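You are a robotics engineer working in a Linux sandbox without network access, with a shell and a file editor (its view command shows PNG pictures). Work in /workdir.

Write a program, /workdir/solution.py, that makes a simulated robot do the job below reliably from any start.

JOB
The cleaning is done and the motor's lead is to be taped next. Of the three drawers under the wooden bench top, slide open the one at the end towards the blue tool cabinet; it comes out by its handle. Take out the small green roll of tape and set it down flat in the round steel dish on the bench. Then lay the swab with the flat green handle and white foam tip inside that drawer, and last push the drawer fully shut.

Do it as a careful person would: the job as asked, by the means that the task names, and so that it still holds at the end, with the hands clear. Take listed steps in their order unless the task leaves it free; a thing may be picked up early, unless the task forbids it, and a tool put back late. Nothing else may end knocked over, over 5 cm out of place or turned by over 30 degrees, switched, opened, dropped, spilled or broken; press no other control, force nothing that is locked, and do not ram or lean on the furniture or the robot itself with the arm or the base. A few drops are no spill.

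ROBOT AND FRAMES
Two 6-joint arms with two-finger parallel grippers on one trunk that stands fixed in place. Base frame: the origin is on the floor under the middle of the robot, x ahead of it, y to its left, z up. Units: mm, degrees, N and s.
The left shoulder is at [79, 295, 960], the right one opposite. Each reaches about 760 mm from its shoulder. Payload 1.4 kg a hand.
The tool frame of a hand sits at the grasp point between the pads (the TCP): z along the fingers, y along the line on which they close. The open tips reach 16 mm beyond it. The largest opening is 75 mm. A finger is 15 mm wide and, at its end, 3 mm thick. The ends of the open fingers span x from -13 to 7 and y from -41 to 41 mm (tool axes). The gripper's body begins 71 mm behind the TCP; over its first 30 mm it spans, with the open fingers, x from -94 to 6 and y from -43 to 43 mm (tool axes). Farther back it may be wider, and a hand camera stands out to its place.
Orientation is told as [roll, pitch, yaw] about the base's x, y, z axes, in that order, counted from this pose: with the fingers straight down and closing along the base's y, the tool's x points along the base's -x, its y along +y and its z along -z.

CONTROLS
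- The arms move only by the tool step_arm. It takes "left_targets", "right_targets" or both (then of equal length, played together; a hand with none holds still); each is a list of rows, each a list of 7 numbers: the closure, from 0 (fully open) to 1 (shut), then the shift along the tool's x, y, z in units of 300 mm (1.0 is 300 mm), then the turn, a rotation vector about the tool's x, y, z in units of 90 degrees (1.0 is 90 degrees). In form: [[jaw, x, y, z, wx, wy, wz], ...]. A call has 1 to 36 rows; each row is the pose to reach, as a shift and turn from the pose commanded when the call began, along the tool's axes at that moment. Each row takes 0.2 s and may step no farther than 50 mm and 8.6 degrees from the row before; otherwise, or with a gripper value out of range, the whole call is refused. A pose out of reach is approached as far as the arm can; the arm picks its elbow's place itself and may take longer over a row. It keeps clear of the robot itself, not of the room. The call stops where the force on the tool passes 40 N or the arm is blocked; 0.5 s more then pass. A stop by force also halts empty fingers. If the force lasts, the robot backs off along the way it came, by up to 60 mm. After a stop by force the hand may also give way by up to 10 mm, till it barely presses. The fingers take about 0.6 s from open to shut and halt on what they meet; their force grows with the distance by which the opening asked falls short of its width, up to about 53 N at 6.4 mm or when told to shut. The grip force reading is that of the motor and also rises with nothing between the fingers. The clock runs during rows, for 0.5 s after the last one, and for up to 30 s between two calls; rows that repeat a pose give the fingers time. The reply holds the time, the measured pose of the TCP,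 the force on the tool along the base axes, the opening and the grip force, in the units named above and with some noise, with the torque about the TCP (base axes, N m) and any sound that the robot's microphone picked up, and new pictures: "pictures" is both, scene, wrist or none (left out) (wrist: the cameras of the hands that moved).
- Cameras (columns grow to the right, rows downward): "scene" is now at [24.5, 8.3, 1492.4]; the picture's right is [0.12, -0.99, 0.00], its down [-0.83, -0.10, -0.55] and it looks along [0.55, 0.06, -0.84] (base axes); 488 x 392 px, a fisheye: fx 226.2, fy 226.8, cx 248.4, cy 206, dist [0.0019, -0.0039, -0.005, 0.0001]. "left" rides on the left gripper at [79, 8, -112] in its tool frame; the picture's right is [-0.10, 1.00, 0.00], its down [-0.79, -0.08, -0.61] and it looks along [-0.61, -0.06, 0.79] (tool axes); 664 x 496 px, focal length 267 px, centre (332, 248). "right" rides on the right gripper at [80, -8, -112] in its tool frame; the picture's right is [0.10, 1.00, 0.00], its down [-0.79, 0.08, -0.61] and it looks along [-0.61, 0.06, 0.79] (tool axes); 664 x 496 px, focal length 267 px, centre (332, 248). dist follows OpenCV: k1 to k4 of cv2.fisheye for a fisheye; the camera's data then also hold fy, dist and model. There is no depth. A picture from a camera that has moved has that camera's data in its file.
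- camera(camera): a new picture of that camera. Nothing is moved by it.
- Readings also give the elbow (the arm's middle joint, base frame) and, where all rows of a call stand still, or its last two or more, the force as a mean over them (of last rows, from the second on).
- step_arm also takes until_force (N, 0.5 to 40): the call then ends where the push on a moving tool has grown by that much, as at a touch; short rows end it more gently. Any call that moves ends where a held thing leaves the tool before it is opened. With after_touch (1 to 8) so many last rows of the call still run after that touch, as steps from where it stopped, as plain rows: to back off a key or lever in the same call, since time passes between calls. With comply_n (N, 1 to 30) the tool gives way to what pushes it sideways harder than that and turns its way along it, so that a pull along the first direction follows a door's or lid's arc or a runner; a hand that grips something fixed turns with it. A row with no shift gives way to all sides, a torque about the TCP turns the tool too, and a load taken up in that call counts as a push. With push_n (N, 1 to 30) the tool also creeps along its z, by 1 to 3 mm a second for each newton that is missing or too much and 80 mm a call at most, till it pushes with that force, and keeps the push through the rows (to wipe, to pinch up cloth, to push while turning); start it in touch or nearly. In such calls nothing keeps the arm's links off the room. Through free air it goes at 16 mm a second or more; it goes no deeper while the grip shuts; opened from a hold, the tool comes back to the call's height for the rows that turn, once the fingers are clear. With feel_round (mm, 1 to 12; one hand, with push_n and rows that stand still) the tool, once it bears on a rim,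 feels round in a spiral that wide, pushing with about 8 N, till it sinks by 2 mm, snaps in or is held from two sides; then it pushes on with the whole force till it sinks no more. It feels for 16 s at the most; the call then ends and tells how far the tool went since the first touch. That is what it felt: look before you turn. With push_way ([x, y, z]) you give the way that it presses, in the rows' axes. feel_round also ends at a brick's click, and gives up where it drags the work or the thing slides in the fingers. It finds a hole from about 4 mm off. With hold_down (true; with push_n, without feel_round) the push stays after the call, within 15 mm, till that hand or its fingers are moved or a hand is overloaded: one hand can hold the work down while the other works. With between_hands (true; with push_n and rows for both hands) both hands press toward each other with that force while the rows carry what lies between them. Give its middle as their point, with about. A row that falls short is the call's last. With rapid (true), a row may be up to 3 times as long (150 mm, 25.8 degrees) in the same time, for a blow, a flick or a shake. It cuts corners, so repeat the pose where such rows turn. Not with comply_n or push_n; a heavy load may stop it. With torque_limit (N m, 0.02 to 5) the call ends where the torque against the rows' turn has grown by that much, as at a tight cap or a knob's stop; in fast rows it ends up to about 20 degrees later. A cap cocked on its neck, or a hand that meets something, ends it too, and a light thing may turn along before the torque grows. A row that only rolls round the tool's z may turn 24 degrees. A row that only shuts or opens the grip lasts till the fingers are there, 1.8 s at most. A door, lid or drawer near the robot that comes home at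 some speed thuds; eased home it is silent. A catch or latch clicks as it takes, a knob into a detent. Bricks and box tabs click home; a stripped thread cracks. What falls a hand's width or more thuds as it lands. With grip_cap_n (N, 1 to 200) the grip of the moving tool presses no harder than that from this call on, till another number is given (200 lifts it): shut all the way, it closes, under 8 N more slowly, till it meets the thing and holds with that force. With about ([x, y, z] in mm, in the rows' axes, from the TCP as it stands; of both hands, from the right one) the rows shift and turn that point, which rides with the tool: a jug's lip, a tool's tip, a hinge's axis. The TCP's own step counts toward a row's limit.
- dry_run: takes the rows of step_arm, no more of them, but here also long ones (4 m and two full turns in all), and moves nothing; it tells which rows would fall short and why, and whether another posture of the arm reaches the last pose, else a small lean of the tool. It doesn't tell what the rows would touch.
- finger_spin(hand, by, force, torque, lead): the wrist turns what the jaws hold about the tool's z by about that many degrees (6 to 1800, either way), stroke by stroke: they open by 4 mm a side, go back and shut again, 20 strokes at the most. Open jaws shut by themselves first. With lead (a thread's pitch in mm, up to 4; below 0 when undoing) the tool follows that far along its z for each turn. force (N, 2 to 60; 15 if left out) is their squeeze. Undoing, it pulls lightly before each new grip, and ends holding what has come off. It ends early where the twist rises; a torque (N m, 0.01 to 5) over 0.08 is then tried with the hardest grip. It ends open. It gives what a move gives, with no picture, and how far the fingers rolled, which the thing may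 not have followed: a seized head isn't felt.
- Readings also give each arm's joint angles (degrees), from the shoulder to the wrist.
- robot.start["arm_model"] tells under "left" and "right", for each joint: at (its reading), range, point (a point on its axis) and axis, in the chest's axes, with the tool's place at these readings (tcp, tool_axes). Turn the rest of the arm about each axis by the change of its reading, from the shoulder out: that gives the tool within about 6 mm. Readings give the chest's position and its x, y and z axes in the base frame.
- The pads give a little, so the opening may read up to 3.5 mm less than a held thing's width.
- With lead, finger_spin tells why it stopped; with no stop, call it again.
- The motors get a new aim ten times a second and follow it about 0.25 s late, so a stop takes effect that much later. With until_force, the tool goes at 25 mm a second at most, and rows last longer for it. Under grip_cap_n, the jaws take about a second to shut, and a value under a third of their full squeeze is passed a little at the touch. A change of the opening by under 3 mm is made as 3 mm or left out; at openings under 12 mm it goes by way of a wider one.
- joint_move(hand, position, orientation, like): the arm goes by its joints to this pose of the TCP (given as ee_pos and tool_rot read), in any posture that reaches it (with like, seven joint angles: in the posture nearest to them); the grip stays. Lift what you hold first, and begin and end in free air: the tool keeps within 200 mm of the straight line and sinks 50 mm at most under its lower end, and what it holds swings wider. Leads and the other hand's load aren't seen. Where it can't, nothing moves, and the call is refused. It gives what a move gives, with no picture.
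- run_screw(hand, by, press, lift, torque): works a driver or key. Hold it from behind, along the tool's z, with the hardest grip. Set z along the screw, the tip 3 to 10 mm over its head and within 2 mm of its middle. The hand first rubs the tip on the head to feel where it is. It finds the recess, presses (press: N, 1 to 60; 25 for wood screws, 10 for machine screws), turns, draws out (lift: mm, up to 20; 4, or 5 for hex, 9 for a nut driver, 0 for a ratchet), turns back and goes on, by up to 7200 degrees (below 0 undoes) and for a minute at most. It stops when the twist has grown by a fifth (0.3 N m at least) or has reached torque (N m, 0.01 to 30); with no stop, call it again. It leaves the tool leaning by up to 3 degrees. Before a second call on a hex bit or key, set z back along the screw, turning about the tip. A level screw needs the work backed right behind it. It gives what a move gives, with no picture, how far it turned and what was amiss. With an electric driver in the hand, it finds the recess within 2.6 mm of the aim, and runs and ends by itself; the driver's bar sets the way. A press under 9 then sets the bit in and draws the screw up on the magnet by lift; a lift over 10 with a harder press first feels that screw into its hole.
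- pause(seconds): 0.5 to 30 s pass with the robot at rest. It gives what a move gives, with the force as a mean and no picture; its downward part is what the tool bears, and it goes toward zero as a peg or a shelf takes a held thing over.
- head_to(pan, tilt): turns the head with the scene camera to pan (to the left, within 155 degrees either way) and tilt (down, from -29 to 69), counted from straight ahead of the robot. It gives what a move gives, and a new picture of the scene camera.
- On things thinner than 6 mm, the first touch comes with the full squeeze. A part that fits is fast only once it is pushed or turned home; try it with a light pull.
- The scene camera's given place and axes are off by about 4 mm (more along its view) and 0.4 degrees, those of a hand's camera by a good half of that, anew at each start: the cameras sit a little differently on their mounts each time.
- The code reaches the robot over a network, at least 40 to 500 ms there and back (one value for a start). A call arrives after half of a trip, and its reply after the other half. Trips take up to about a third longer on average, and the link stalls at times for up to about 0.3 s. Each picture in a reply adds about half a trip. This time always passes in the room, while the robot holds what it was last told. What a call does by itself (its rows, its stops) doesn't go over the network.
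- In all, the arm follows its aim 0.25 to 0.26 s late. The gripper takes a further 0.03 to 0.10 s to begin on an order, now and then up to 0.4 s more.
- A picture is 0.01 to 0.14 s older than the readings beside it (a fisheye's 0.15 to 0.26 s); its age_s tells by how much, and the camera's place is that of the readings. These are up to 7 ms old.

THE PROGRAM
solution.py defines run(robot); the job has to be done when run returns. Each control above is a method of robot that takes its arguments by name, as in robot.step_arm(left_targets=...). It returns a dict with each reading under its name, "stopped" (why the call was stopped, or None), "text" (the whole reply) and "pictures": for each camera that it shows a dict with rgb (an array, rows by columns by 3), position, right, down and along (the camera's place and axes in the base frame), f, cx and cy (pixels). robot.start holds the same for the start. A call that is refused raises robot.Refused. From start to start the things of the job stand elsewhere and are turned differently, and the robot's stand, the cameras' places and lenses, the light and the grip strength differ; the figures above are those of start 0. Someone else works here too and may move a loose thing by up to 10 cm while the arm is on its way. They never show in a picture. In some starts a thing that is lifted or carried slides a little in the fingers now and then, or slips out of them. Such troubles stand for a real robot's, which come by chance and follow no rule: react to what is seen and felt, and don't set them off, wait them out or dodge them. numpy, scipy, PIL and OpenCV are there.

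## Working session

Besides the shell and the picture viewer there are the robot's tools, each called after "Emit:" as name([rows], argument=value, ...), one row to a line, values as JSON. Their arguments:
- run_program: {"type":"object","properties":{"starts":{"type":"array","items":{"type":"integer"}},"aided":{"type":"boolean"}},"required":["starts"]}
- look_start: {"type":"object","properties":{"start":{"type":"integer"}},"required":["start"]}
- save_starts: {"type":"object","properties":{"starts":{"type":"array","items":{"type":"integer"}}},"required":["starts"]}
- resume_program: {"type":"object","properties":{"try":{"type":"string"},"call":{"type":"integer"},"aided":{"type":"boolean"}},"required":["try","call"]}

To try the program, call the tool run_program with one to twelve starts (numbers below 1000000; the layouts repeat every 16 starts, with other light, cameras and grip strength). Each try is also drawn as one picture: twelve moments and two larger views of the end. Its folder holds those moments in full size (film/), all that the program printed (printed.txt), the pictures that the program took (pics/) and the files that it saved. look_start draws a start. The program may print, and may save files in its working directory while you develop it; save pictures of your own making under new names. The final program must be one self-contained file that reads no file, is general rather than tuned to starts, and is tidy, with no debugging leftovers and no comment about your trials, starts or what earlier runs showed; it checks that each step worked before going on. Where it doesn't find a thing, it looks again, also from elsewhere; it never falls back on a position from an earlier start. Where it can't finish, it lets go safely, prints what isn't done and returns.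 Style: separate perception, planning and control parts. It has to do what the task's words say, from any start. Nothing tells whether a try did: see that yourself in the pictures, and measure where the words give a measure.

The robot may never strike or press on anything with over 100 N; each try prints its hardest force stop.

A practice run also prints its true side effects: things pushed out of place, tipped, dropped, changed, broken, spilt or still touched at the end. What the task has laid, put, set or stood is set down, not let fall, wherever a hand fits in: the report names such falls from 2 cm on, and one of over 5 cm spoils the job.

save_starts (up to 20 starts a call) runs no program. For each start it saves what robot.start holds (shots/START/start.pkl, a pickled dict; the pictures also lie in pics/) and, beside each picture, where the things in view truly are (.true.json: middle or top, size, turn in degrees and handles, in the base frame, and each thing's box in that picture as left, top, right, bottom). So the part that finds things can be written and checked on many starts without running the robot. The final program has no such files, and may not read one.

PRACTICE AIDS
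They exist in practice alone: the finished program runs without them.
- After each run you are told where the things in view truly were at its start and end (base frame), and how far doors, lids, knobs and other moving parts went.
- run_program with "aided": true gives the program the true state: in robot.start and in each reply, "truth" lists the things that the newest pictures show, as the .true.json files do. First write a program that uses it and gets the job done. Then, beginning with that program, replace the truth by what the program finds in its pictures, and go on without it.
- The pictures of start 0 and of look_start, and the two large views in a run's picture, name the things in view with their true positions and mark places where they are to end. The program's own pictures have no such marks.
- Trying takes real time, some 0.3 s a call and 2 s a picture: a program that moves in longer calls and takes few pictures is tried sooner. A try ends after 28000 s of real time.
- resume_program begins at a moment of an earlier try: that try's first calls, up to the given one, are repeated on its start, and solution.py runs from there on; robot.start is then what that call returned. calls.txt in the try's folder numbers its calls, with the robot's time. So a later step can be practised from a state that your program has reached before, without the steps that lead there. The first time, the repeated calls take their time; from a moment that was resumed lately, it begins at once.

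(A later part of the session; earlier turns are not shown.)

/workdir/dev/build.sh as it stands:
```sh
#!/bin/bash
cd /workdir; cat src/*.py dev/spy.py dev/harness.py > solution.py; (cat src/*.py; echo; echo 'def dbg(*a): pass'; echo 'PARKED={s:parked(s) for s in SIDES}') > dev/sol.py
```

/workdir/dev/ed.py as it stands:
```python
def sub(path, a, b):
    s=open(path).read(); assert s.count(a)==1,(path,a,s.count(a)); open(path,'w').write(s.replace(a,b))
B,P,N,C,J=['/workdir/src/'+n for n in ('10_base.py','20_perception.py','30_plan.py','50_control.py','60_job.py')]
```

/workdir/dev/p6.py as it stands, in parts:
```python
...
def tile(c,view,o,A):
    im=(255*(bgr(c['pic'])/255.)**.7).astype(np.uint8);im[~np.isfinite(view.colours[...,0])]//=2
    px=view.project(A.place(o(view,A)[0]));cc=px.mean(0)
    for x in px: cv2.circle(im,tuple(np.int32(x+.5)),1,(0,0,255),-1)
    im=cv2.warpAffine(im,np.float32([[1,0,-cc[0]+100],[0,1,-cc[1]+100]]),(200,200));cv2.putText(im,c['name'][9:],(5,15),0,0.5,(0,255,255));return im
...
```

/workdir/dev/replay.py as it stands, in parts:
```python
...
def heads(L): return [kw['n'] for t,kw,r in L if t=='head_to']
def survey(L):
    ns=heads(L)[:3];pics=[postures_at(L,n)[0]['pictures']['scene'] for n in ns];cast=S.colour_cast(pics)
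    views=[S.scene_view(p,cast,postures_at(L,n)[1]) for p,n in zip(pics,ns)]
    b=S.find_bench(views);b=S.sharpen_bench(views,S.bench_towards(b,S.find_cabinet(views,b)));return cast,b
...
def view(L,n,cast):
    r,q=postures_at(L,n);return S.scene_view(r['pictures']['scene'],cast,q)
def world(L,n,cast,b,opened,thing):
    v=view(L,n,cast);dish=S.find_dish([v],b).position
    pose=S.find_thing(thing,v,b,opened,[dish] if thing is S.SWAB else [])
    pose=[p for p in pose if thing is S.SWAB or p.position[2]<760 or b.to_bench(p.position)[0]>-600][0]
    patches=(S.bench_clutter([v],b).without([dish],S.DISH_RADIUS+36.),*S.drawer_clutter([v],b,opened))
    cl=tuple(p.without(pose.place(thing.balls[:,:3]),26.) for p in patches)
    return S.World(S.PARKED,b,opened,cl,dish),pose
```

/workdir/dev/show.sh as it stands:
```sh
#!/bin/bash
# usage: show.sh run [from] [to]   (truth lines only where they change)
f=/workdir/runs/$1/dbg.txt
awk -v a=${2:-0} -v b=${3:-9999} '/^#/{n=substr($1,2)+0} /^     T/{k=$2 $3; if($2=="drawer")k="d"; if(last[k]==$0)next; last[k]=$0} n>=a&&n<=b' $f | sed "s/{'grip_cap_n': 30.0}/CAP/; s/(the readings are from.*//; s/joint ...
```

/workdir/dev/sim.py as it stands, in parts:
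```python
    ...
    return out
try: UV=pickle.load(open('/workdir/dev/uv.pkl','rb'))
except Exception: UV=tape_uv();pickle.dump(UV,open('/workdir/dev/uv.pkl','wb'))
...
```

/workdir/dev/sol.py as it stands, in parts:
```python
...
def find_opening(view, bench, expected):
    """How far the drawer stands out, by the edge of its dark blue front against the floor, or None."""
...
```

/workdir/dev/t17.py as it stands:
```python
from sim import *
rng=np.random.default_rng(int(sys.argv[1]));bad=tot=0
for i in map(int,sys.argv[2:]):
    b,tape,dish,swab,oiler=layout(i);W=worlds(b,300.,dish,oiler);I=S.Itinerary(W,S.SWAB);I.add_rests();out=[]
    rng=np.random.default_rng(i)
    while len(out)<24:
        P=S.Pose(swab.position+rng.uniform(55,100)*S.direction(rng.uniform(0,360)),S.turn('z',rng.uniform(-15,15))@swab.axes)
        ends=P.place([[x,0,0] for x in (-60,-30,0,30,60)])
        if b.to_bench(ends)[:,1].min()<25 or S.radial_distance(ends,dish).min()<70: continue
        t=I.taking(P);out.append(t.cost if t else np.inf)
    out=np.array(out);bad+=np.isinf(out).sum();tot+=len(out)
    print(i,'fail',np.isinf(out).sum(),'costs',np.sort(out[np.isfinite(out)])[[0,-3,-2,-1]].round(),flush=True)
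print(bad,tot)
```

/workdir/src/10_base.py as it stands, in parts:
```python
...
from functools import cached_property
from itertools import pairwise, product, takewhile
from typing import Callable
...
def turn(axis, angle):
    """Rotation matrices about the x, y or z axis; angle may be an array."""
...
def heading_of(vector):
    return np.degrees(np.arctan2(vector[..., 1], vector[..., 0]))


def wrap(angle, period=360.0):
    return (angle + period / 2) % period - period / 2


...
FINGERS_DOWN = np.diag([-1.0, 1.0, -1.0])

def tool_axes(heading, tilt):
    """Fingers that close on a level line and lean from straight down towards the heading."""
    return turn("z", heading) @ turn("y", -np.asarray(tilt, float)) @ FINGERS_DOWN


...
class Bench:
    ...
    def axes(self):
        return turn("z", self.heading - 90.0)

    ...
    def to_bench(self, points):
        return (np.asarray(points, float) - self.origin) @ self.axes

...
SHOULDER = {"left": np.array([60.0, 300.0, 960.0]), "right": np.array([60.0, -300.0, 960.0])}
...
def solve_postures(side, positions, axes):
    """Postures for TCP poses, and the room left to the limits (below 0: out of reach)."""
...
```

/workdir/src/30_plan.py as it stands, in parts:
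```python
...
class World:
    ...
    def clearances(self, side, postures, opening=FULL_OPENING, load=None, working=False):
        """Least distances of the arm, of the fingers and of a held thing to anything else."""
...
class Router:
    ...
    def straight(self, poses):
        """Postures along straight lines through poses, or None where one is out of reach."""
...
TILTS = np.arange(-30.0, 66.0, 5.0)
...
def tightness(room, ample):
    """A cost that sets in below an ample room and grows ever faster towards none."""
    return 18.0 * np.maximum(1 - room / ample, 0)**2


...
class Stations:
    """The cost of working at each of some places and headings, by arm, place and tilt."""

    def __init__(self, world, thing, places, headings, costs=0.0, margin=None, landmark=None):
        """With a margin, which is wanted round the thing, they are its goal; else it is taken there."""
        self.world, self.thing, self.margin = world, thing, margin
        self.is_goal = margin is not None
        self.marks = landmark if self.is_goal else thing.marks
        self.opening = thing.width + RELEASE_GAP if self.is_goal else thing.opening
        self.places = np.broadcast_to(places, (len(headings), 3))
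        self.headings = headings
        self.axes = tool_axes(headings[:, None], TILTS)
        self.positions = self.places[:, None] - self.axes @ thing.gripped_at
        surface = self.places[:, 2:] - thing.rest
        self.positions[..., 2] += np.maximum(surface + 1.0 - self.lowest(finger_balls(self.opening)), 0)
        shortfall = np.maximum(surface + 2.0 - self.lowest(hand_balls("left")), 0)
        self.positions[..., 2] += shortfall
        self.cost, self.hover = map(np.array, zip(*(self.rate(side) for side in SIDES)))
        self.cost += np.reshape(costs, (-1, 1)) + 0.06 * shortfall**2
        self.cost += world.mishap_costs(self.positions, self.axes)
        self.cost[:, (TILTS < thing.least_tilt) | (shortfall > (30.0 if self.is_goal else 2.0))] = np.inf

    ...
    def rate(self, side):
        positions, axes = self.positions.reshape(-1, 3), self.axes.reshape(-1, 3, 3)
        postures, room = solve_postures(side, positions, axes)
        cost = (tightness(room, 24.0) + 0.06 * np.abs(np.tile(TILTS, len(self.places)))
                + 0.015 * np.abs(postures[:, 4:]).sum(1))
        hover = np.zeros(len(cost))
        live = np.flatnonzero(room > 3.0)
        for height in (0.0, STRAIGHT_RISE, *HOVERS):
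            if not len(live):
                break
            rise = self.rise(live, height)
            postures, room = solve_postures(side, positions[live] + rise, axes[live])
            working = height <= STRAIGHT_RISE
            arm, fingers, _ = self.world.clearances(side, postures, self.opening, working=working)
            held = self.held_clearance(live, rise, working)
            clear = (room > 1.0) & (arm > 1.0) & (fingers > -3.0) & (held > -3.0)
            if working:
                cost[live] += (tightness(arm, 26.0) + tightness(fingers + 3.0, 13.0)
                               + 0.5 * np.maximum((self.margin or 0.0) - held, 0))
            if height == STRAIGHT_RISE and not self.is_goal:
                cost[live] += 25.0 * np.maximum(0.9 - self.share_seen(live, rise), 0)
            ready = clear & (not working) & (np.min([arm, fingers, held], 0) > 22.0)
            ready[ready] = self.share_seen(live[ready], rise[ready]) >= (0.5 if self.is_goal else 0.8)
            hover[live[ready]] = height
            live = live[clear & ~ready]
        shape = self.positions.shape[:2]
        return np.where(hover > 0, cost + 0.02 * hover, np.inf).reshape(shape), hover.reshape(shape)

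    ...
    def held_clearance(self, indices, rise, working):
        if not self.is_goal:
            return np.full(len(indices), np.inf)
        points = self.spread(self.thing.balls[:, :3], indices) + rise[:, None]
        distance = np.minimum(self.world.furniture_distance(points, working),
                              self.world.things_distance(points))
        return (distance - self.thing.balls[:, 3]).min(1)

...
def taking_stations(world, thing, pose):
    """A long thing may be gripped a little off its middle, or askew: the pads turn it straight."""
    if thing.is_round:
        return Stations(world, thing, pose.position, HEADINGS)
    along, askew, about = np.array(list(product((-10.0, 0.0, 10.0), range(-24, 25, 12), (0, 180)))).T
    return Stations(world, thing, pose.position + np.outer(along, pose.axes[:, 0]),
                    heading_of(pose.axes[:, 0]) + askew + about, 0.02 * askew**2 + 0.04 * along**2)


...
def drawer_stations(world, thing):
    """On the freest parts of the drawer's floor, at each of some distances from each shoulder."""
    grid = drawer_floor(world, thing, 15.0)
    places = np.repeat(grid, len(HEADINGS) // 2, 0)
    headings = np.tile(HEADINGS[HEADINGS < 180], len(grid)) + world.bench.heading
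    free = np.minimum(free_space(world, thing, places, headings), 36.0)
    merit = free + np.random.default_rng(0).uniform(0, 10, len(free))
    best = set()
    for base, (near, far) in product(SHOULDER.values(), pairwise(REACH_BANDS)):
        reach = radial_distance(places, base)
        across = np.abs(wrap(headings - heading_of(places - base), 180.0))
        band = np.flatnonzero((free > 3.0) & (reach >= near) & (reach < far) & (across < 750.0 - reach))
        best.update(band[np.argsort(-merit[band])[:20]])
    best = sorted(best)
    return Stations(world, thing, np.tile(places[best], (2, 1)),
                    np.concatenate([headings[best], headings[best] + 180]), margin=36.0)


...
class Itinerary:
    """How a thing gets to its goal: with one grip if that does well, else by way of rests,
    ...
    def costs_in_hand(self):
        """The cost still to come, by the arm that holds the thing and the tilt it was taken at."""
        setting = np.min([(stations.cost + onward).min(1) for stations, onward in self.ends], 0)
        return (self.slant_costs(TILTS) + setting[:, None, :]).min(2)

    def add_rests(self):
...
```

View /workdir/v.png

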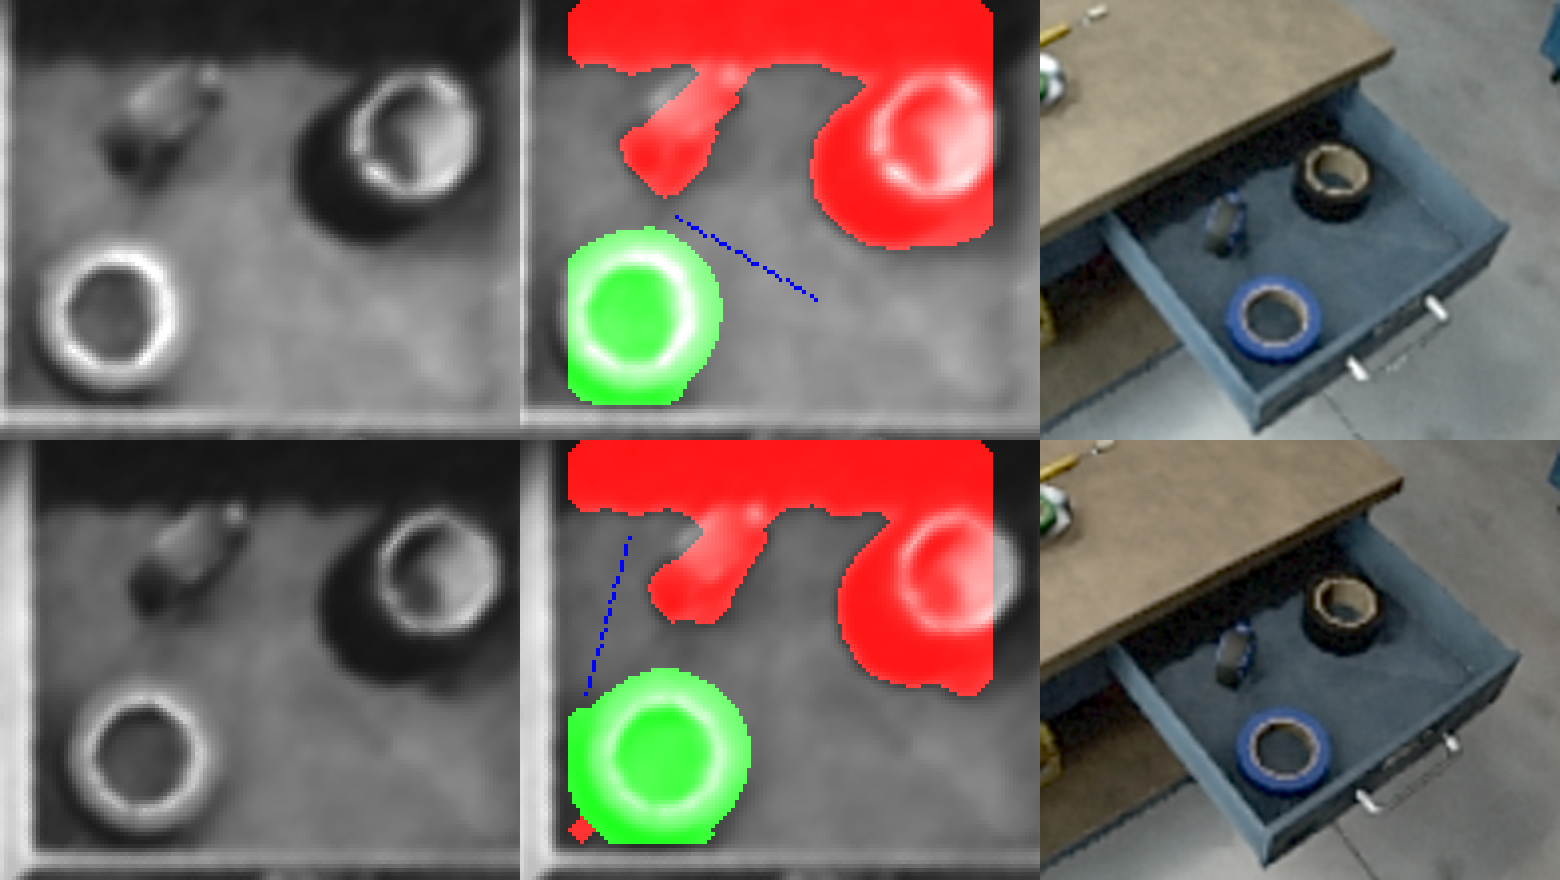

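```bash
cd /workdir && sed -i 's/from itertools import pairwise, product, takewhile/from itertools import product, takewhile/' src/10_base.py && sed -i 's/pairwise(REACH_BANDS)/zip(REACH_BANDS, REACH_BANDS[1:])/' src/30_plan.py && dev/build.sh && cat > dev/t18.py <<'EOF'
from replay import *
from sim import desc
for run,k in (('018_start119',-1),('018_start103',-2)):
    L=log('/workdir/runs/'+run);cast,b=survey(L);hs=heads(L);n=hs[k]
    op=S.find_opening(view(L,n,cast),b,320.)
    W,P=world(L,n,cast,b,op,S.SWAB);I=S.Itinerary(W,S.SWAB);G=I.ends[0][0]
    print(run,'shoulders',[b.to_bench(s).round() for s in S.SHOULDER.values()],len(G.places))
    for si,side in enumerate(S.SIDES):
        for ti,t in enumerate(S.TILTS):
            c=G.cost[si,:,ti];i=c.argmin()
            if np.isfinite(c[i]):
                q,room=S.solve_postures(side,G.positions[i,ti],G.axes[i,ti]);a,f,_=W.clearances(side,q,G.opening,working=True)
                h=G.held_clearance(np.array([i*len(S.TILTS)+ti]),np.zeros((1,3)),True)
                print(' ',side,t,'c%.0f'%c[i],b.to_bench(G.places[i])[:2].round(),'room%.0f a%.0f f%.0f h%.0f'%(room[0],a[0],f[0],h[0]))
    T=S.taking_stations(W,S.SWAB,P);print('take',T.cost.min(1).round())
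    print('hand',I.costs_in_hand().round());I.add_rests();print('with rests',I.costs_in_hand().round())
    R,on=I.ends[1];print('rest costs',R.cost.min(1).round())
EOF
cd dev && OMP_NUM_THREADS=1 python3 t18.py
```

```text
018_start119 shoulders [array([-638., -273.,  960.]), array([-221., -704.,  960.])] 234
  left 15.0 c74 [-145.  -59.] room16 a1 f-0 h5
  left 45.0 c69 [ -25. -134.] room9 a4 f0 h5
  left 60.0 c82 [ -25. -134.] room42 a2 f2 h5
  right -20.0 c15 [  50. -209.] room12 a13 f20 h39
  right -15.0 c15 [  50. -209.] room10 a13 f27 h39
  right -10.0 c18 [  50. -209.] room6 a13 f30 h39
  right -5.0 c44 [  20. -224.] room7 a8 f17 h11
  right 0.0 c32 [  35. -224.] room4 a4 f15 h32
  right 5.0 c48 [  20. -224.] room4 a4 f15 h16
  right 10.0 c46 [ -10. -224.] room11 a5 f12 h11
  right 15.0 c35 [  20. -224.] room13 a1 f11 h24
  right 20.0 c23 [  35. -209.] room8 a9 f24 h32
  right 25.0 c17 [  50. -209.] room16 a6 f23 h39
  right 30.0 c8 [  50. -194.] room15 a19 f36 h39
  right 35.0 c8 [  50. -194.] room28 a17 f35 h39
  right 40.0 c10 [  95. -194.] room24 a15 f34 h39
  right 45.0 c13 [  95. -194.] room36 a13 f33 h39
  right 50.0 c17 [  95. -194.] room47 a8 f32 h39
  right 55.0 c27 [  95. -194.] room57 a2 f31 h39
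  right 60.0 c45 [  95. -194.] room68 a2 f30 h39
take [[inf inf 16. 16. 20. inf inf inf inf inf  6.  4.  4.  4.  5.  5. 12. inf inf inf]
 [inf inf inf inf inf inf inf inf inf inf inf inf inf inf inf inf inf inf inf inf]]
hand [[inf inf inf inf inf inf inf 88. 77. 74. 77. 88. inf 83. 72. 69. 72. 83. 82. 86.]
 [29. 19. 15. 15. 18. 22. 32. 35. 37. 26. 21. 11.  8.  8. 10. 13. 16. 21. 30. 41.]]
with rests [[105.  94.  91.  90.  89.  88.  86.  86.  77.  74.  77.  88.  88.  83.  72.  69.  72.  83.  82.  86.]
 [ 29.  19.  15.  15.  18.  22.  32.  35.  37.  26.  21.  11.   8.   8.  10.  13.  16.  21.  30.  41.]]
rest costs [[inf inf  4.  3.  3.  2.  1.  2.  2.  2.  3.  3.  3.  4.  4.  4.  4. inf inf inf]
 [inf inf inf inf inf inf inf inf inf inf inf inf inf inf inf inf inf inf inf inf]]
018_start103 shoulders [array([-616., -262.,  960.]), array([-190., -684.,  960.])] 262
  left -20.0 c60 [-145.  -70.] room29 a1 f5 h5
  left -15.0 c53 [-145.  -70.] room26 a1 f7 h5
  left -10.0 c49 [-145.  -70.] room24 a1 f11 h5
  left -5.0 c47 [-145.  -70.] room20 a2 f15 h5
  left 5.0 c45 [-145.  -85.] room15 a10 f5 h9
  left 10.0 c39 [-145.  -85.] room32 a7 f10 h9
  left 15.0 c36 [-130.  -70.] room26 a15 f8 h5
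  left 20.0 c38 [-130.  -70.] room39 a12 f9 h5
  left 25.0 c41 [-130.  -70.] room51 a9 f9 h5
  left 30.0 c45 [-130.  -70.] room62 a7 f10 h5
  left 35.0 c49 [-115.  -85.] room90 a3 f10 h6
  left 40.0 c51 [ -10. -115.] room21 a8 f-0 h7
  left 45.0 c64 [-130.  -70.] room90 a1 f12 h5
  right -20.0 c12 [  95. -190.] room9 a28 f35 h39
  right -15.0 c13 [  95. -190.] room7 a28 f36 h39
  right -10.0 c17 [  80. -205.] room7 a13 f30 h39
  right -5.0 c19 [  80. -205.] room4 a14 f30 h39
  right 0.0 c28 [  65. -220.] room14 a6 f15 h24
  right 5.0 c32 [  50. -220.] room17 a5 f14 h19
  right 10.0 c26 [  65. -220.] room6 a4 f15 h36
  right 15.0 c19 [  65. -220.] room17 a4 f15 h36
  right 20.0 c12 [  65. -190.] room9 a24 f39 h33
  right 25.0 c6 [  65. -190.] room23 a21 f38 h33
  right 30.0 c5 [  95. -190.] room25 a19 f36 h36
  right 35.0 c8 [  95. -190.] room38 a17 f35 h36
  right 40.0 c14 [  95. -190.] room51 a10 f34 h36
  right 45.0 c26 [  20. -115.] room16 a14 f15 h25
  right 50.0 c29 [  20. -115.] room25 a10 f17 h25
  right 55.0 c41 [  20. -115.] room35 a2 f18 h25
  right 60.0 c59 [  20. -115.] room44 a2 f19 h25
take [[inf inf 15. 16. 15. 19. inf inf inf  8.  4.  4.  4.  5.  5.  6. 13. inf inf inf]
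 [inf inf inf inf inf inf inf inf inf inf inf inf inf inf inf inf inf inf inf inf]]
hand [[74. 64. 57. 53. 49. 47. 48. 43. 39. 36. 38. 41. 44. 49. 51. 54. 65. 78. inf inf]
 [26. 15. 12. 13. 16. 19. 23. 29. 22. 15. 10.  6.  5.  8. 11. 18. 28. 33. 43. 55.]]
with rests [[69. 59. 55. 53. 49. 47. 48. 43. 39. 36. 38. 41. 44. 49. 51. 54. 55. 58. 69. inf]
 [26. 15. 12. 13. 16. 19. 23. 29. 22. 15. 10.  6.  5.  8. 11. 18. 28. 33. 43. 55.]]
rest costs [[inf inf  4.  3.  3.  2.  1.  2.  2.  2.  3.  3.  3.  4.  4.  4.  4. inf inf inf]
 [inf inf inf inf inf inf inf inf inf inf inf inf inf inf inf inf inf inf inf inf]]
```

```bash
cd /workdir && cat > /tmp/e2.py <<'EOF'
import sys; sys.path.insert(0,'/workdir/dev')
from ed import *
sub(B,'''def tool_axes(heading, tilt):
    """Fingers that close on a level line and lean from straight down towards the heading."""
    return turn("z", heading) @ turn("y", -np.asarray(tilt, float)) @ FINGERS_DOWN
''','''def tool_axes(heading, tilt, bank=0.0):
    """Fingers tilted from straight down towards the heading; unless banked, they close on a level line."""
    return turn("z", heading) @ turn("x", bank) @ turn("y", -np.asarray(tilt, float)) @ FINGERS_DOWN
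''')
sub(N,'''costs=0.0, margin=None, landmark=None):''','''costs=0.0, margin=None, landmark=None, banks=0.0):''')
sub(N,'''        self.axes = tool_axes(headings[:, None], TILTS)
''','''        self.axes = tool_axes(headings[:, None], TILTS, np.reshape(banks, (-1, 1)))
''')
sub(N,'''        across = np.abs(wrap(headings - heading_of(places - base), 180.0))
        band = np.flatnonzero((free > 3.0) & (reach >= near) & (reach < far) & (across < 750.0 - reach))
        best.update(band[np.argsort(-merit[band])[:20]])
    best = sorted(best)
    return Stations(world, thing, np.tile(places[best], (2, 1)),
                    np.concatenate([headings[best], headings[best] + 180]), margin=36.0)
''','''        band = np.flatnonzero((free > 3.0) & (reach >= near) & (reach < far))
        best.update(band[np.argsort(-merit[band])[:16]])
    best, about, banks = np.array(list(product(best, (0, 180), (0, -30, 30))), int).reshape(-1, 3).T
    return Stations(world, thing, places[best], headings[best] + about, 0.25 * np.abs(banks),
                    margin=36.0, banks=banks)
''')
sub(N,'''tightness(arm, 26.0) + tightness(fingers + 3.0, 13.0)
''','''tightness(arm, 26.0) + tightness(fingers + 3.0, 26.0 if self.marks is None else 13.0)
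''')
EOF
python3 /tmp/e2.py && dev/build.sh && cd dev && sed -i "s/'room%.0f a/'bank%.0f'%np.degrees(np.arcsin(G.axes[i,ti,2,1])),'room%.0f a/; s/    for si,side in enumerate(S.SIDES):/    for si,side in enumerate(S.SIDES[:1]):/; /take\|hand\|rest costs/d" t18.py && time OMP_NUM_THREADS=1 python3 t18.py
```

```text
018_start119 shoulders [array([-638., -273.,  960.]), array([-221., -704.,  960.])] 594
  left -20.0 c33 [  20. -179.] bank-30 room9 a6 f13 h37
  left -15.0 c24 [  20. -179.] bank-30 room10 a13 f14 h37
  left -10.0 c21 [  20. -179.] bank-30 room9 a20 f16 h37
  left -5.0 c21 [   5. -164.] bank-30 room18 a18 f11 h32
  left 0.0 c20 [   5. -149.] bank-30 room11 a16 f15 h37
  left 5.0 c29 [ -10. -134.] bank30 room14 a33 f7 h28
  left 10.0 c26 [ -10. -134.] bank30 room17 a31 f9 h28
  left 15.0 c25 [   5. -164.] bank30 room10 a20 f11 h33
  left 20.0 c24 [   5. -149.] bank30 room11 a15 f11 h37
  left 25.0 c28 [   5. -149.] bank30 room16 a6 f10 h37
  left 30.0 c31 [ -10. -104.] bank-30 room21 a18 f10 h24
  left 35.0 c39 [-10. -89.] bank-30 room19 a15 f8 h20
  left 40.0 c38 [-10. -89.] bank-30 room18 a13 f11 h20
  left 45.0 c42 [-10. -89.] bank-30 room16 a14 f7 h20
  left 50.0 c44 [  65. -179.] bank30 room6 a4 f35 h36
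  left 55.0 c40 [  65. -179.] bank30 room12 a5 f34 h36
  left 60.0 c43 [  80. -194.] bank30 room6 a2 f36 h39
  left 65.0 c56 [  80. -194.] bank30 room11 a2 f37 h39
018_start103 shoulders [array([-616., -262.,  960.]), array([-190., -684.,  960.])] 642
  left -20.0 c29 [  35. -175.] bank-30 room18 a6 f9 h34
  left -15.0 c22 [  35. -175.] bank-30 room18 a13 f11 h34
  left -10.0 c17 [  35. -175.] bank-30 room17 a20 f13 h34
  left -5.0 c19 [  35. -160.] bank-30 room11 a18 f17 h36
  left 0.0 c20 [  20. -145.] bank-30 room19 a16 f10 h34
  left 5.0 c26 [  20. -130.] bank-30 room11 a17 f14 h31
  left 10.0 c25 [  20. -145.] bank30 room13 a26 f10 h30
  left 15.0 c21 [  20. -160.] bank30 room18 a20 f7 h36
  left 20.0 c22 [  20. -145.] bank30 room19 a15 f8 h34
  left 25.0 c28 [  35. -175.] bank30 room15 a7 f12 h34
  left 30.0 c34 [   5. -100.] bank-30 room29 a19 f7 h22
  left 35.0 c30 [  50. -160.] bank30 room12 a12 f18 h26
  left 40.0 c30 [  50. -160.] bank30 room23 a10 f13 h26
  left 45.0 c30 [  65. -175.] bank30 room20 a1 f21 h35
  left 50.0 c36 [  80. -175.] bank30 room14 a4 f33 h36
  left 55.0 c34 [  95. -190.] bank30 room7 a5 f31 h39
  left 60.0 c36 [  95. -190.] bank30 room14 a2 f36 h39
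  left 65.0 c53 [  95. -190.] bank30 room19 a2 f36 h39
real	0m24.698s
user	0m22.678s
sys	0m1.385s
```

```bash
cd /workdir && cat > /tmp/e3.py <<'EOF'
import sys; sys.path.insert(0,'/workdir/dev')
from ed import *
sub(N,'''    """A long thing may be gripped a little off its middle, or askew: the pads turn it straight."""''',
'''    """A long thing may be gripped off its middle, or askew: the pads turn it straight."""''')
sub(N,'''    along, askew, about = np.array(list(product((-10.0, 0.0, 10.0), range(-24, 25, 12), (0, 180)))).T
''','''    along, askew, about = np.array(list(product(range(-45, 46, 15), range(-36, 37, 12), (0, 180))), float).T
''')
sub(N,'''0.02 * askew**2 + 0.04 * along**2)''','''0.02 * askew**2 + 0.4 * np.abs(along) + 30.0 * (along > 20))''')
EOF
python3 /tmp/e3.py && dev/build.sh && cd dev && (OMP_NUM_THREADS=1 python3 t17.py 0 0 1 2 3 4 5 6 7 > /tmp/a.txt & OMP_NUM_THREADS=1 python3 t17.py 0 8 9 10 11 12 13 14 15 > /tmp/b.txt; wait; cat /tmp/a.txt /tmp/b.txt)
```

```text
0 fail 0 costs [7. 8. 8. 8.]
1 fail 0 costs [ 3. 15. 17. 18.]
2 fail 0 costs [ 4. 11. 12. 12.]
3 fail 0 costs [13. 13. 13. 13.]
4 fail 3 costs [ 9. 72. 83. 83.]
5 fail 0 costs [ 6. 20. 24. 70.]
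6 fail 0 costs [ 4.  5.  9. 11.]
7 fail 0 costs [18. 34. 35. 35.]
3 192
8 fail 0 costs [ 4. 22. 22. 23.]
9 fail 0 costs [34. 38. 38. 38.]
10 fail 0 costs [ 8. 46. 50. 53.]
11 fail 0 costs [ 7. 59. 70. 77.]
12 fail 0 costs [11. 14. 14. 17.]
13 fail 0 costs [5. 8. 8. 8.]
14 fail 0 costs [ 4. 11. 12. 12.]
15 fail 0 costs [ 3. 16. 18. 19.]
0 192
```

```bash
cd /workdir && dev/show.sh 018_start103 150 260 | grep -v "   fit\|T tape\|T swab\|T dish" | cut -c1-170 | head -120
```

```text
#150 t=359.0 l n=1 p=[570.0 434.3 829.3] F=[2.7 -0.8 7.9] o=35.0 g=0.1   
#151 t=359.9 l n=1 p=[569.9 434.3 829.2] F=[3.1 -0.3 6.7] o=35.0 g=0.1   
#152 camera {'camera': 'left'} 
SEEN swab [589.4 443.1 807.5] -118.25 [2.5 6.3 0. ]
#153 t=362.3 l n=1 p=[569.4 434.8 828.8] F=[-7.2 -2.0 5.5] o=35.1 g=0.1   
#154 t=363.2 l n=1 p=[569.3 435.1 829.1] F=[-5.1 -3.1 5.9] o=35.1 g=0.1   
#155 t=364.1 l n=1 p=[569.4 435.2 829.0] F=[-4.9 -1.7 5.9] o=35.1 g=0.1   
#156 t=365.0 l n=1 p=[569.4 435.2 829.0] F=[-5.3 -2.1 5.4] o=35.1 g=0.0   
#157 t=366.7 l n=5 p=[584.8 439.6 819.2] F=[-5.4 -0.8 -1.7] o=35.1 g=0.0   
#158 t=368.0 l n=3 p=[586.3 441.5 818.1] F=[2.1 0.1 4.2] o=35.0 g=0.1   
#159 t=369.1 l n=2 p=[586.8 438.6 817.2] F=[5.7 0.5 8.0] o=34.8 g=0.1   
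OFFSET -1.5 [-0.9  0.5 11. ]
#160 t=371.4 l n=3 p=[593.6 438.0 816.4] F=[3.8 1.5 6.5] o=11.2 g=27.2 CAP  
#161 t=372.8 l n=3 p=[575.2 437.7 817.5] F=[-6.6 -1.8 2.2] o=11.2 g=26.4   
#162 t=374.5 l n=5 p=[551.9 423.0 857.3] F=[-3.2 -0.2 -1.1] o=11.2 g=26.9   
PUT left t20.0 h30 [534.7  86.9 684.7] hov[ 0.  0. 90.] peek27 goal=True q=[-25.6  71.9  58.5  37.8  16.3 -53.6]
#163 t=384.4 l n=17 p=[544.3 81.6 795.7] F=[4.2 -2.0 1.0] o=11.2 g=26.1   
#164 t=386.3 l n=6 p=[531.2 86.1 718.4] F=[4.3 -2.3 0.2] o=11.2 g=26.3   
#165 t=387.6 l n=3 p=[536.5 86.3 696.1] F=[-9.9 5.3 2.4] o=11.2 g=26.1   
#166 t=388.8 l n=2 p=[534.6 85.2 689.6] F=[-1.1 0.3 2.4] o=11.2 g=26.7   
#167 t=389.7 l n=1 p=[537.7 83.1 685.7] F=[-10.8 5.9 2.9] o=11.2 g=26.8   
#168 t=390.8 l n=2 p=[538.6 85.6 685.6] F=[4.4 -2.5 4.2] o=11.2 g=26.3   
#169 t=391.9 l n=2 p=[537.6 83.0 685.0] F=[-2.4 1.2 5.4] o=11.2 g=25.9   
LOWERED 0.25
#170 t=392.8 l n=1 p=[538.3 83.2 686.4] F=[4.0 -1.7 0.2] o=11.2 g=26.1   
#171 t=394.6 l n=3 p=[538.1 83.7 686.4] F=[-4.1 1.6 0.8] o=23.1 g=0.0 CAP  
#172 t=395.9 l n=3 p=[530.8 87.1 717.4] F=[2.2 -1.7 -1.6] o=23.1 g=0.1   
#173 t=398.0 l n=7 p=[546.0 80.4 801.5] F=[-3.2 3.2 -1.5] o=23.1 g=0.1   
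#174 t=406.1 l n=36 p=[-123.8 519.9 1003.1] F=[-4.9 5.8 2.8] o=23.1 g=0.1   
#175 head_to {'pan': 10.214237191239206 'tilt': 55.0} 
OPENED 322.69
LOCATED swab [543.5  89.2 673.5] -155.31 [689.8 349.8 800. ]
#176 t=418.0 l n=29 p=[593.1 332.0 1015.8] F=[6.1 -1.2 2.1] o=75.0 g=0.1   
#177 t=423.7 l n=25 p=[420.8 -188.5 743.6] F=[-1.6 4.8 3.9] o=75.0 g=0.0   
#178 t=424.8 l n=2 p=[418.2 -175.8 716.4] F=[-1.0 0.1 2.6] o=75.0 g=0.0   
#179 camera {'camera': 'left'} 
HANDLE [5.9 6.6 3.6] [-3.   1.4  0.7]
#180 t=428.2 l n=2 p=[425.3 -171.1 714.7] F=[-0.9 1.7 0.1] o=45.2 g=0.0   
#181 t=429.4 l n=2 p=[424.8 -177.6 726.1] F=[1.3 0.7 -2.2] o=45.2 g=0.1   
#182 t=430.6 l n=2 p=[427.0 -174.8 725.1] F=[1.4 -4.1 -0.9] o=45.2 g=0.0   
#183 t=431.8 l n=2 p=[446.1 -179.7 717.6] F=[-4.1 8.6 4.5] o=45.2 g=0.0   
#184 t=434.1 l n=8 p=[468.0 -184.2 712.2] F=[-4.0 7.0 4.1] o=45.2 g=0.0 {'until_force': 16.0}  
#185 t=436.8 l n=3 p=[467.2 -184.5 707.3] F=[-1.0 0.4 1.1] o=10.1 g=28.4 CAP  
     T drawer 322.4
#186 t=439.1 l n=8 p=[537.6 -114.7 706.3] F=[2.1 -8.1 -5.9] o=10.1 g=28.6   
     T drawer 225.4
#187 t=441.4 l n=8 p=[612.2 -38.9 704.1] F=[-1.4 -2.6 0.0] o=10.0 g=28.5   
     T drawer 119.9
#188 t=443.2 l n=5 p=[664.4 13.9 703.7] F=[-8.9 2.2 3.7] o=10.1 g=28.7   
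     T drawer 46.3
#189 t=445.1 l n=36 p=[667.2 15.9 704.3] F=[3.1 -2.8 -1.2] o=10.1 g=28.8 {'until_force': 15.0} stopped in row 6 (left hand): the force on the tool changed by as much as w
     T drawer 40.9
#190 t=447.3 l n=36 p=[667.9 16.4 704.0] F=[-0.3 0.2 0.3] o=10.0 g=27.7 {'until_force': 18.0} stopped in row 8 (left hand): the force on the tool changed by as much as wa
     T drawer 40.7
#191 t=448.2 l n=1 p=[667.9 16.4 704.0] F=[-1.0 0.2 0.4] o=10.0 g=28.0   
#192 t=449.8 l n=3 p=[668.0 16.8 703.9] F=[-1.4 1.6 0.9] o=43.9 g=0.0 CAP  
SETBACK the drawer is still ajar
#193 t=451.3 l n=4 p=[631.4 23.3 720.5] F=[5.2 -3.6 -4.4] o=43.9 g=0.0   
#194 t=458.7 l n=30 p=[152.9 571.6 1009.7] F=[0.3 1.2 -0.5] o=43.9 g=0.1   
#195 t=461.2 l n=9 p=[-118.3 519.4 1010.3] F=[1.4 -1.2 -1.7] o=43.9 g=0.1   
#196 t=467.4 r n=22 p=[328.5 -208.8 1002.2] F=[-2.1 -1.1 -1.5] o=73.2 g=0.0   
#197 t=471.7 r n=18 p=[613.5 -2.8 749.4] F=[-5.2 -1.5 2.2] o=73.2 g=0.0   
#198 t=472.8 r n=2 p=[608.3 -7.9 732.3] F=[1.7 1.6 -2.0] o=73.2 g=0.1   
#199 camera {'camera': 'right'} 
HANDLE [  8.4  11.1 -11.7] [-1.8  1.8  0.6]
#200 t=476.8 r n=3 p=[642.3 4.5 711.8] F=[-0.8 -0.5 2.8] o=44.2 g=0.1   
#201 t=477.8 r n=1 p=[639.2 1.9 707.8] F=[3.9 3.3 -4.8] o=44.2 g=0.0   
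#202 t=478.9 r n=2 p=[656.9 18.7 707.9] F=[-6.0 -3.5 4.9] o=44.2 g=0.1   
#203 t=479.8 r n=1 p=[655.6 13.9 701.8] F=[2.2 1.9 0.3] o=44.2 g=0.0   
#204 t=482.5 r n=10 p=[674.3 25.8 692.8] F=[-4.7 -3.4 4.2] o=44.2 g=0.0 {'until_force': 16.0}  
#205 t=485.4 r n=3 p=[674.4 25.5 691.2] F=[-4.9 -1.5 3.5] o=9.0 g=27.3 CAP  
#206 t=486.6 r n=2 p=[685.8 42.2 683.8] F=[-0.3 -1.2 0.9] o=9.0 g=26.8   
     T drawer 18.2
#207 t=487.5 r n=1 p=[690.4 45.0 691.4] F=[5.9 2.7 0.1] o=8.8 g=27.6   
     T drawer 18.3
#208 t=489.0 r n=3 p=[689.3 44.6 688.9] F=[-2.8 -1.9 2.2] o=43.9 g=0.1 CAP  
#209 t=490.5 r n=4 p=[650.9 21.1 693.3] F=[3.4 1.5 -4.1] o=43.9 g=0.0   
     T drawer 22.7
#210 t=499.9 r n=29 p=[305.5 -569.9 1133.7] F=[0.1 -1.2 0.1] o=43.9 g=0.1   
#211 t=503.6 r n=15 p=[-116.9 -517.8 1004.6] F=[-0.6 -0.1 0.0] o=43.9 g=0.1   
#212 t=509.1 r n=22 p=[328.6 -207.7 1003.8] F=[-0.1 -0.9 0.0] o=74.9 g=0.1   
#213 t=513.5 r n=18 p=[644.8 12.9 755.4] F=[-2.7 -1.4 1.4] o=74.9 g=0.1   
#214 t=514.6 r n=2 p=[639.9 5.8 736.5] F=[0.4 0.9 3.2] o=74.9 g=0.0   
#215 camera {'camera': 'right'} 
HANDLE [  9.6 -10.9 -11.1] [-1.   1.6  1.1]
SHUT 22.22
SETBACK the drawer is still ajar
#216 t=526.1 r n=27 p=[330.0 -547.4 1143.7] F=[0.6 1.2 -2.2] o=74.9 g=0.2   
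#217 t=530.0 r n=16 p=[-118.7 -518.6 1004.4] F=[0.8 -0.2 0.6] o=74.9 g=0.1   
#218 t=536.2 r n=21 p=[336.8 -233.1 1003.6] F=[-2.9 -1.9 -2.1] o=74.9 g=0.0   
#219 t=540.7 r n=19 p=[638.0 -6.4 753.7] F=[-0.8 -1.1 2.5] o=74.9 g=0.0   
#220 t=541.8 r n=2 p=[634.9 -16.3 734.8] F=[-4.3 0.0 4.8] o=74.9 g=0.1   
#221 camera {'camera': 'right'} 
HANDLE [ 8.9  8.9 -9.2] [-0.6  1.9  0.8]
#222 t=544.9 r n=3 p=[660.2 10.6 715.4] F=[-9.8 -6.1 6.2] o=51.0 g=0.0   
#223 t=546.3 r n=1 p=[659.1 6.3 712.7] F=[4.3 2.9 -2.4] o=43.0 g=0.1   
#224 t=547.4 r n=2 p=[670.0 24.2 706.2] F=[-10.7 -5.4 6.0] o=43.0 g=0.0   
#225 t=548.3 r n=1 p=[671.7 21.1 706.7] F=[2.3 1.1 0.0] o=43.0 g=0.1   
#226 t=550.5 r n=11 p=[676.6 27.3 702.5] F=[5.9 2.7 -3.6] o=43.0 g=0.2 {'until_force': 16.0} stopped in row 7 (right hand): the force on the tool changed by as much as wa
#227 t=552.5 r n=6 p=[681.4 39.4 701.2] F=[-13.0 -6.8 6.5] o=43.0 g=0.1 {'until_force': 20.0}  
#228 t=555.4 r n=3 p=[679.3 37.9 695.3] F=[-8.6 -4.6 3.6] o=9.9 g=29.9 CAP  
     T drawer 22.6
#229 t=556.3 r n=1 p=[683.4 44.2 688.0] F=[-13.7 -7.1 6.9] o=9.9 g=30.5   
     T drawer 11.9
#230 t=557.2 r n=1 p=[687.4 45.6 695.5] F=[2.3 0.7 -0.1] o=9.9 g=30.0   
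     T drawer 12.1
#231 t=558.8 r n=3 p=[685.7 44.9 692.8] F=[3.2 2.2 -2.4] o=43.9 g=0.0 CAP  
#232 t=560.3 r n=4 p=[660.2 11.9 708.7] F=[4.4 2.7 -5.1] o=43.9 g=0.1   
     T drawer 13.2
#233 t=569.2 r n=27 p=[334.1 -533.4 1146.4] F=[-1.5 1.0 -0.7] o=43.9 g=0.0   
#234 t=573.2 r n=16 p=[-119.5 -521.4 1005.6] F=[3.1 3.2 -1.8] o=43.9 g=0.1   
#235 t=578.7 r n=22 p=[331.3 -213.6 1008.0] F=[2.1 -0.2 0.2] o=74.9 g=0.1   
#236 t=583.0 r n=18 p=[645.5 11.3 761.7] F=[-6.7 -4.0 3.3] o=74.9 g=0.0   
#237 t=584.3 r n=3 p=[638.3 4.5 735.9] F=[-0.1 0.3 1.5] o=74.9 g=0.1   
#238 camera {'camera': 'right'} 
HANDLE [  9.6  -1.8 -10.4] [-1.2  1.9  1. ]
SHUT 13.1
SETBACK the drawer is still ajar
#239 t=595.4 r n=28 p=[328.0 -552.7 1137.4] F=[-2.3 2.6 -5.0] o=74.9 g=0.1   
#240 t=599.3 r n=16 p=[-121.4 -519.4 1006.1] F=[5.0 5.2 -3.7] o=74.9 g=0.1   
```

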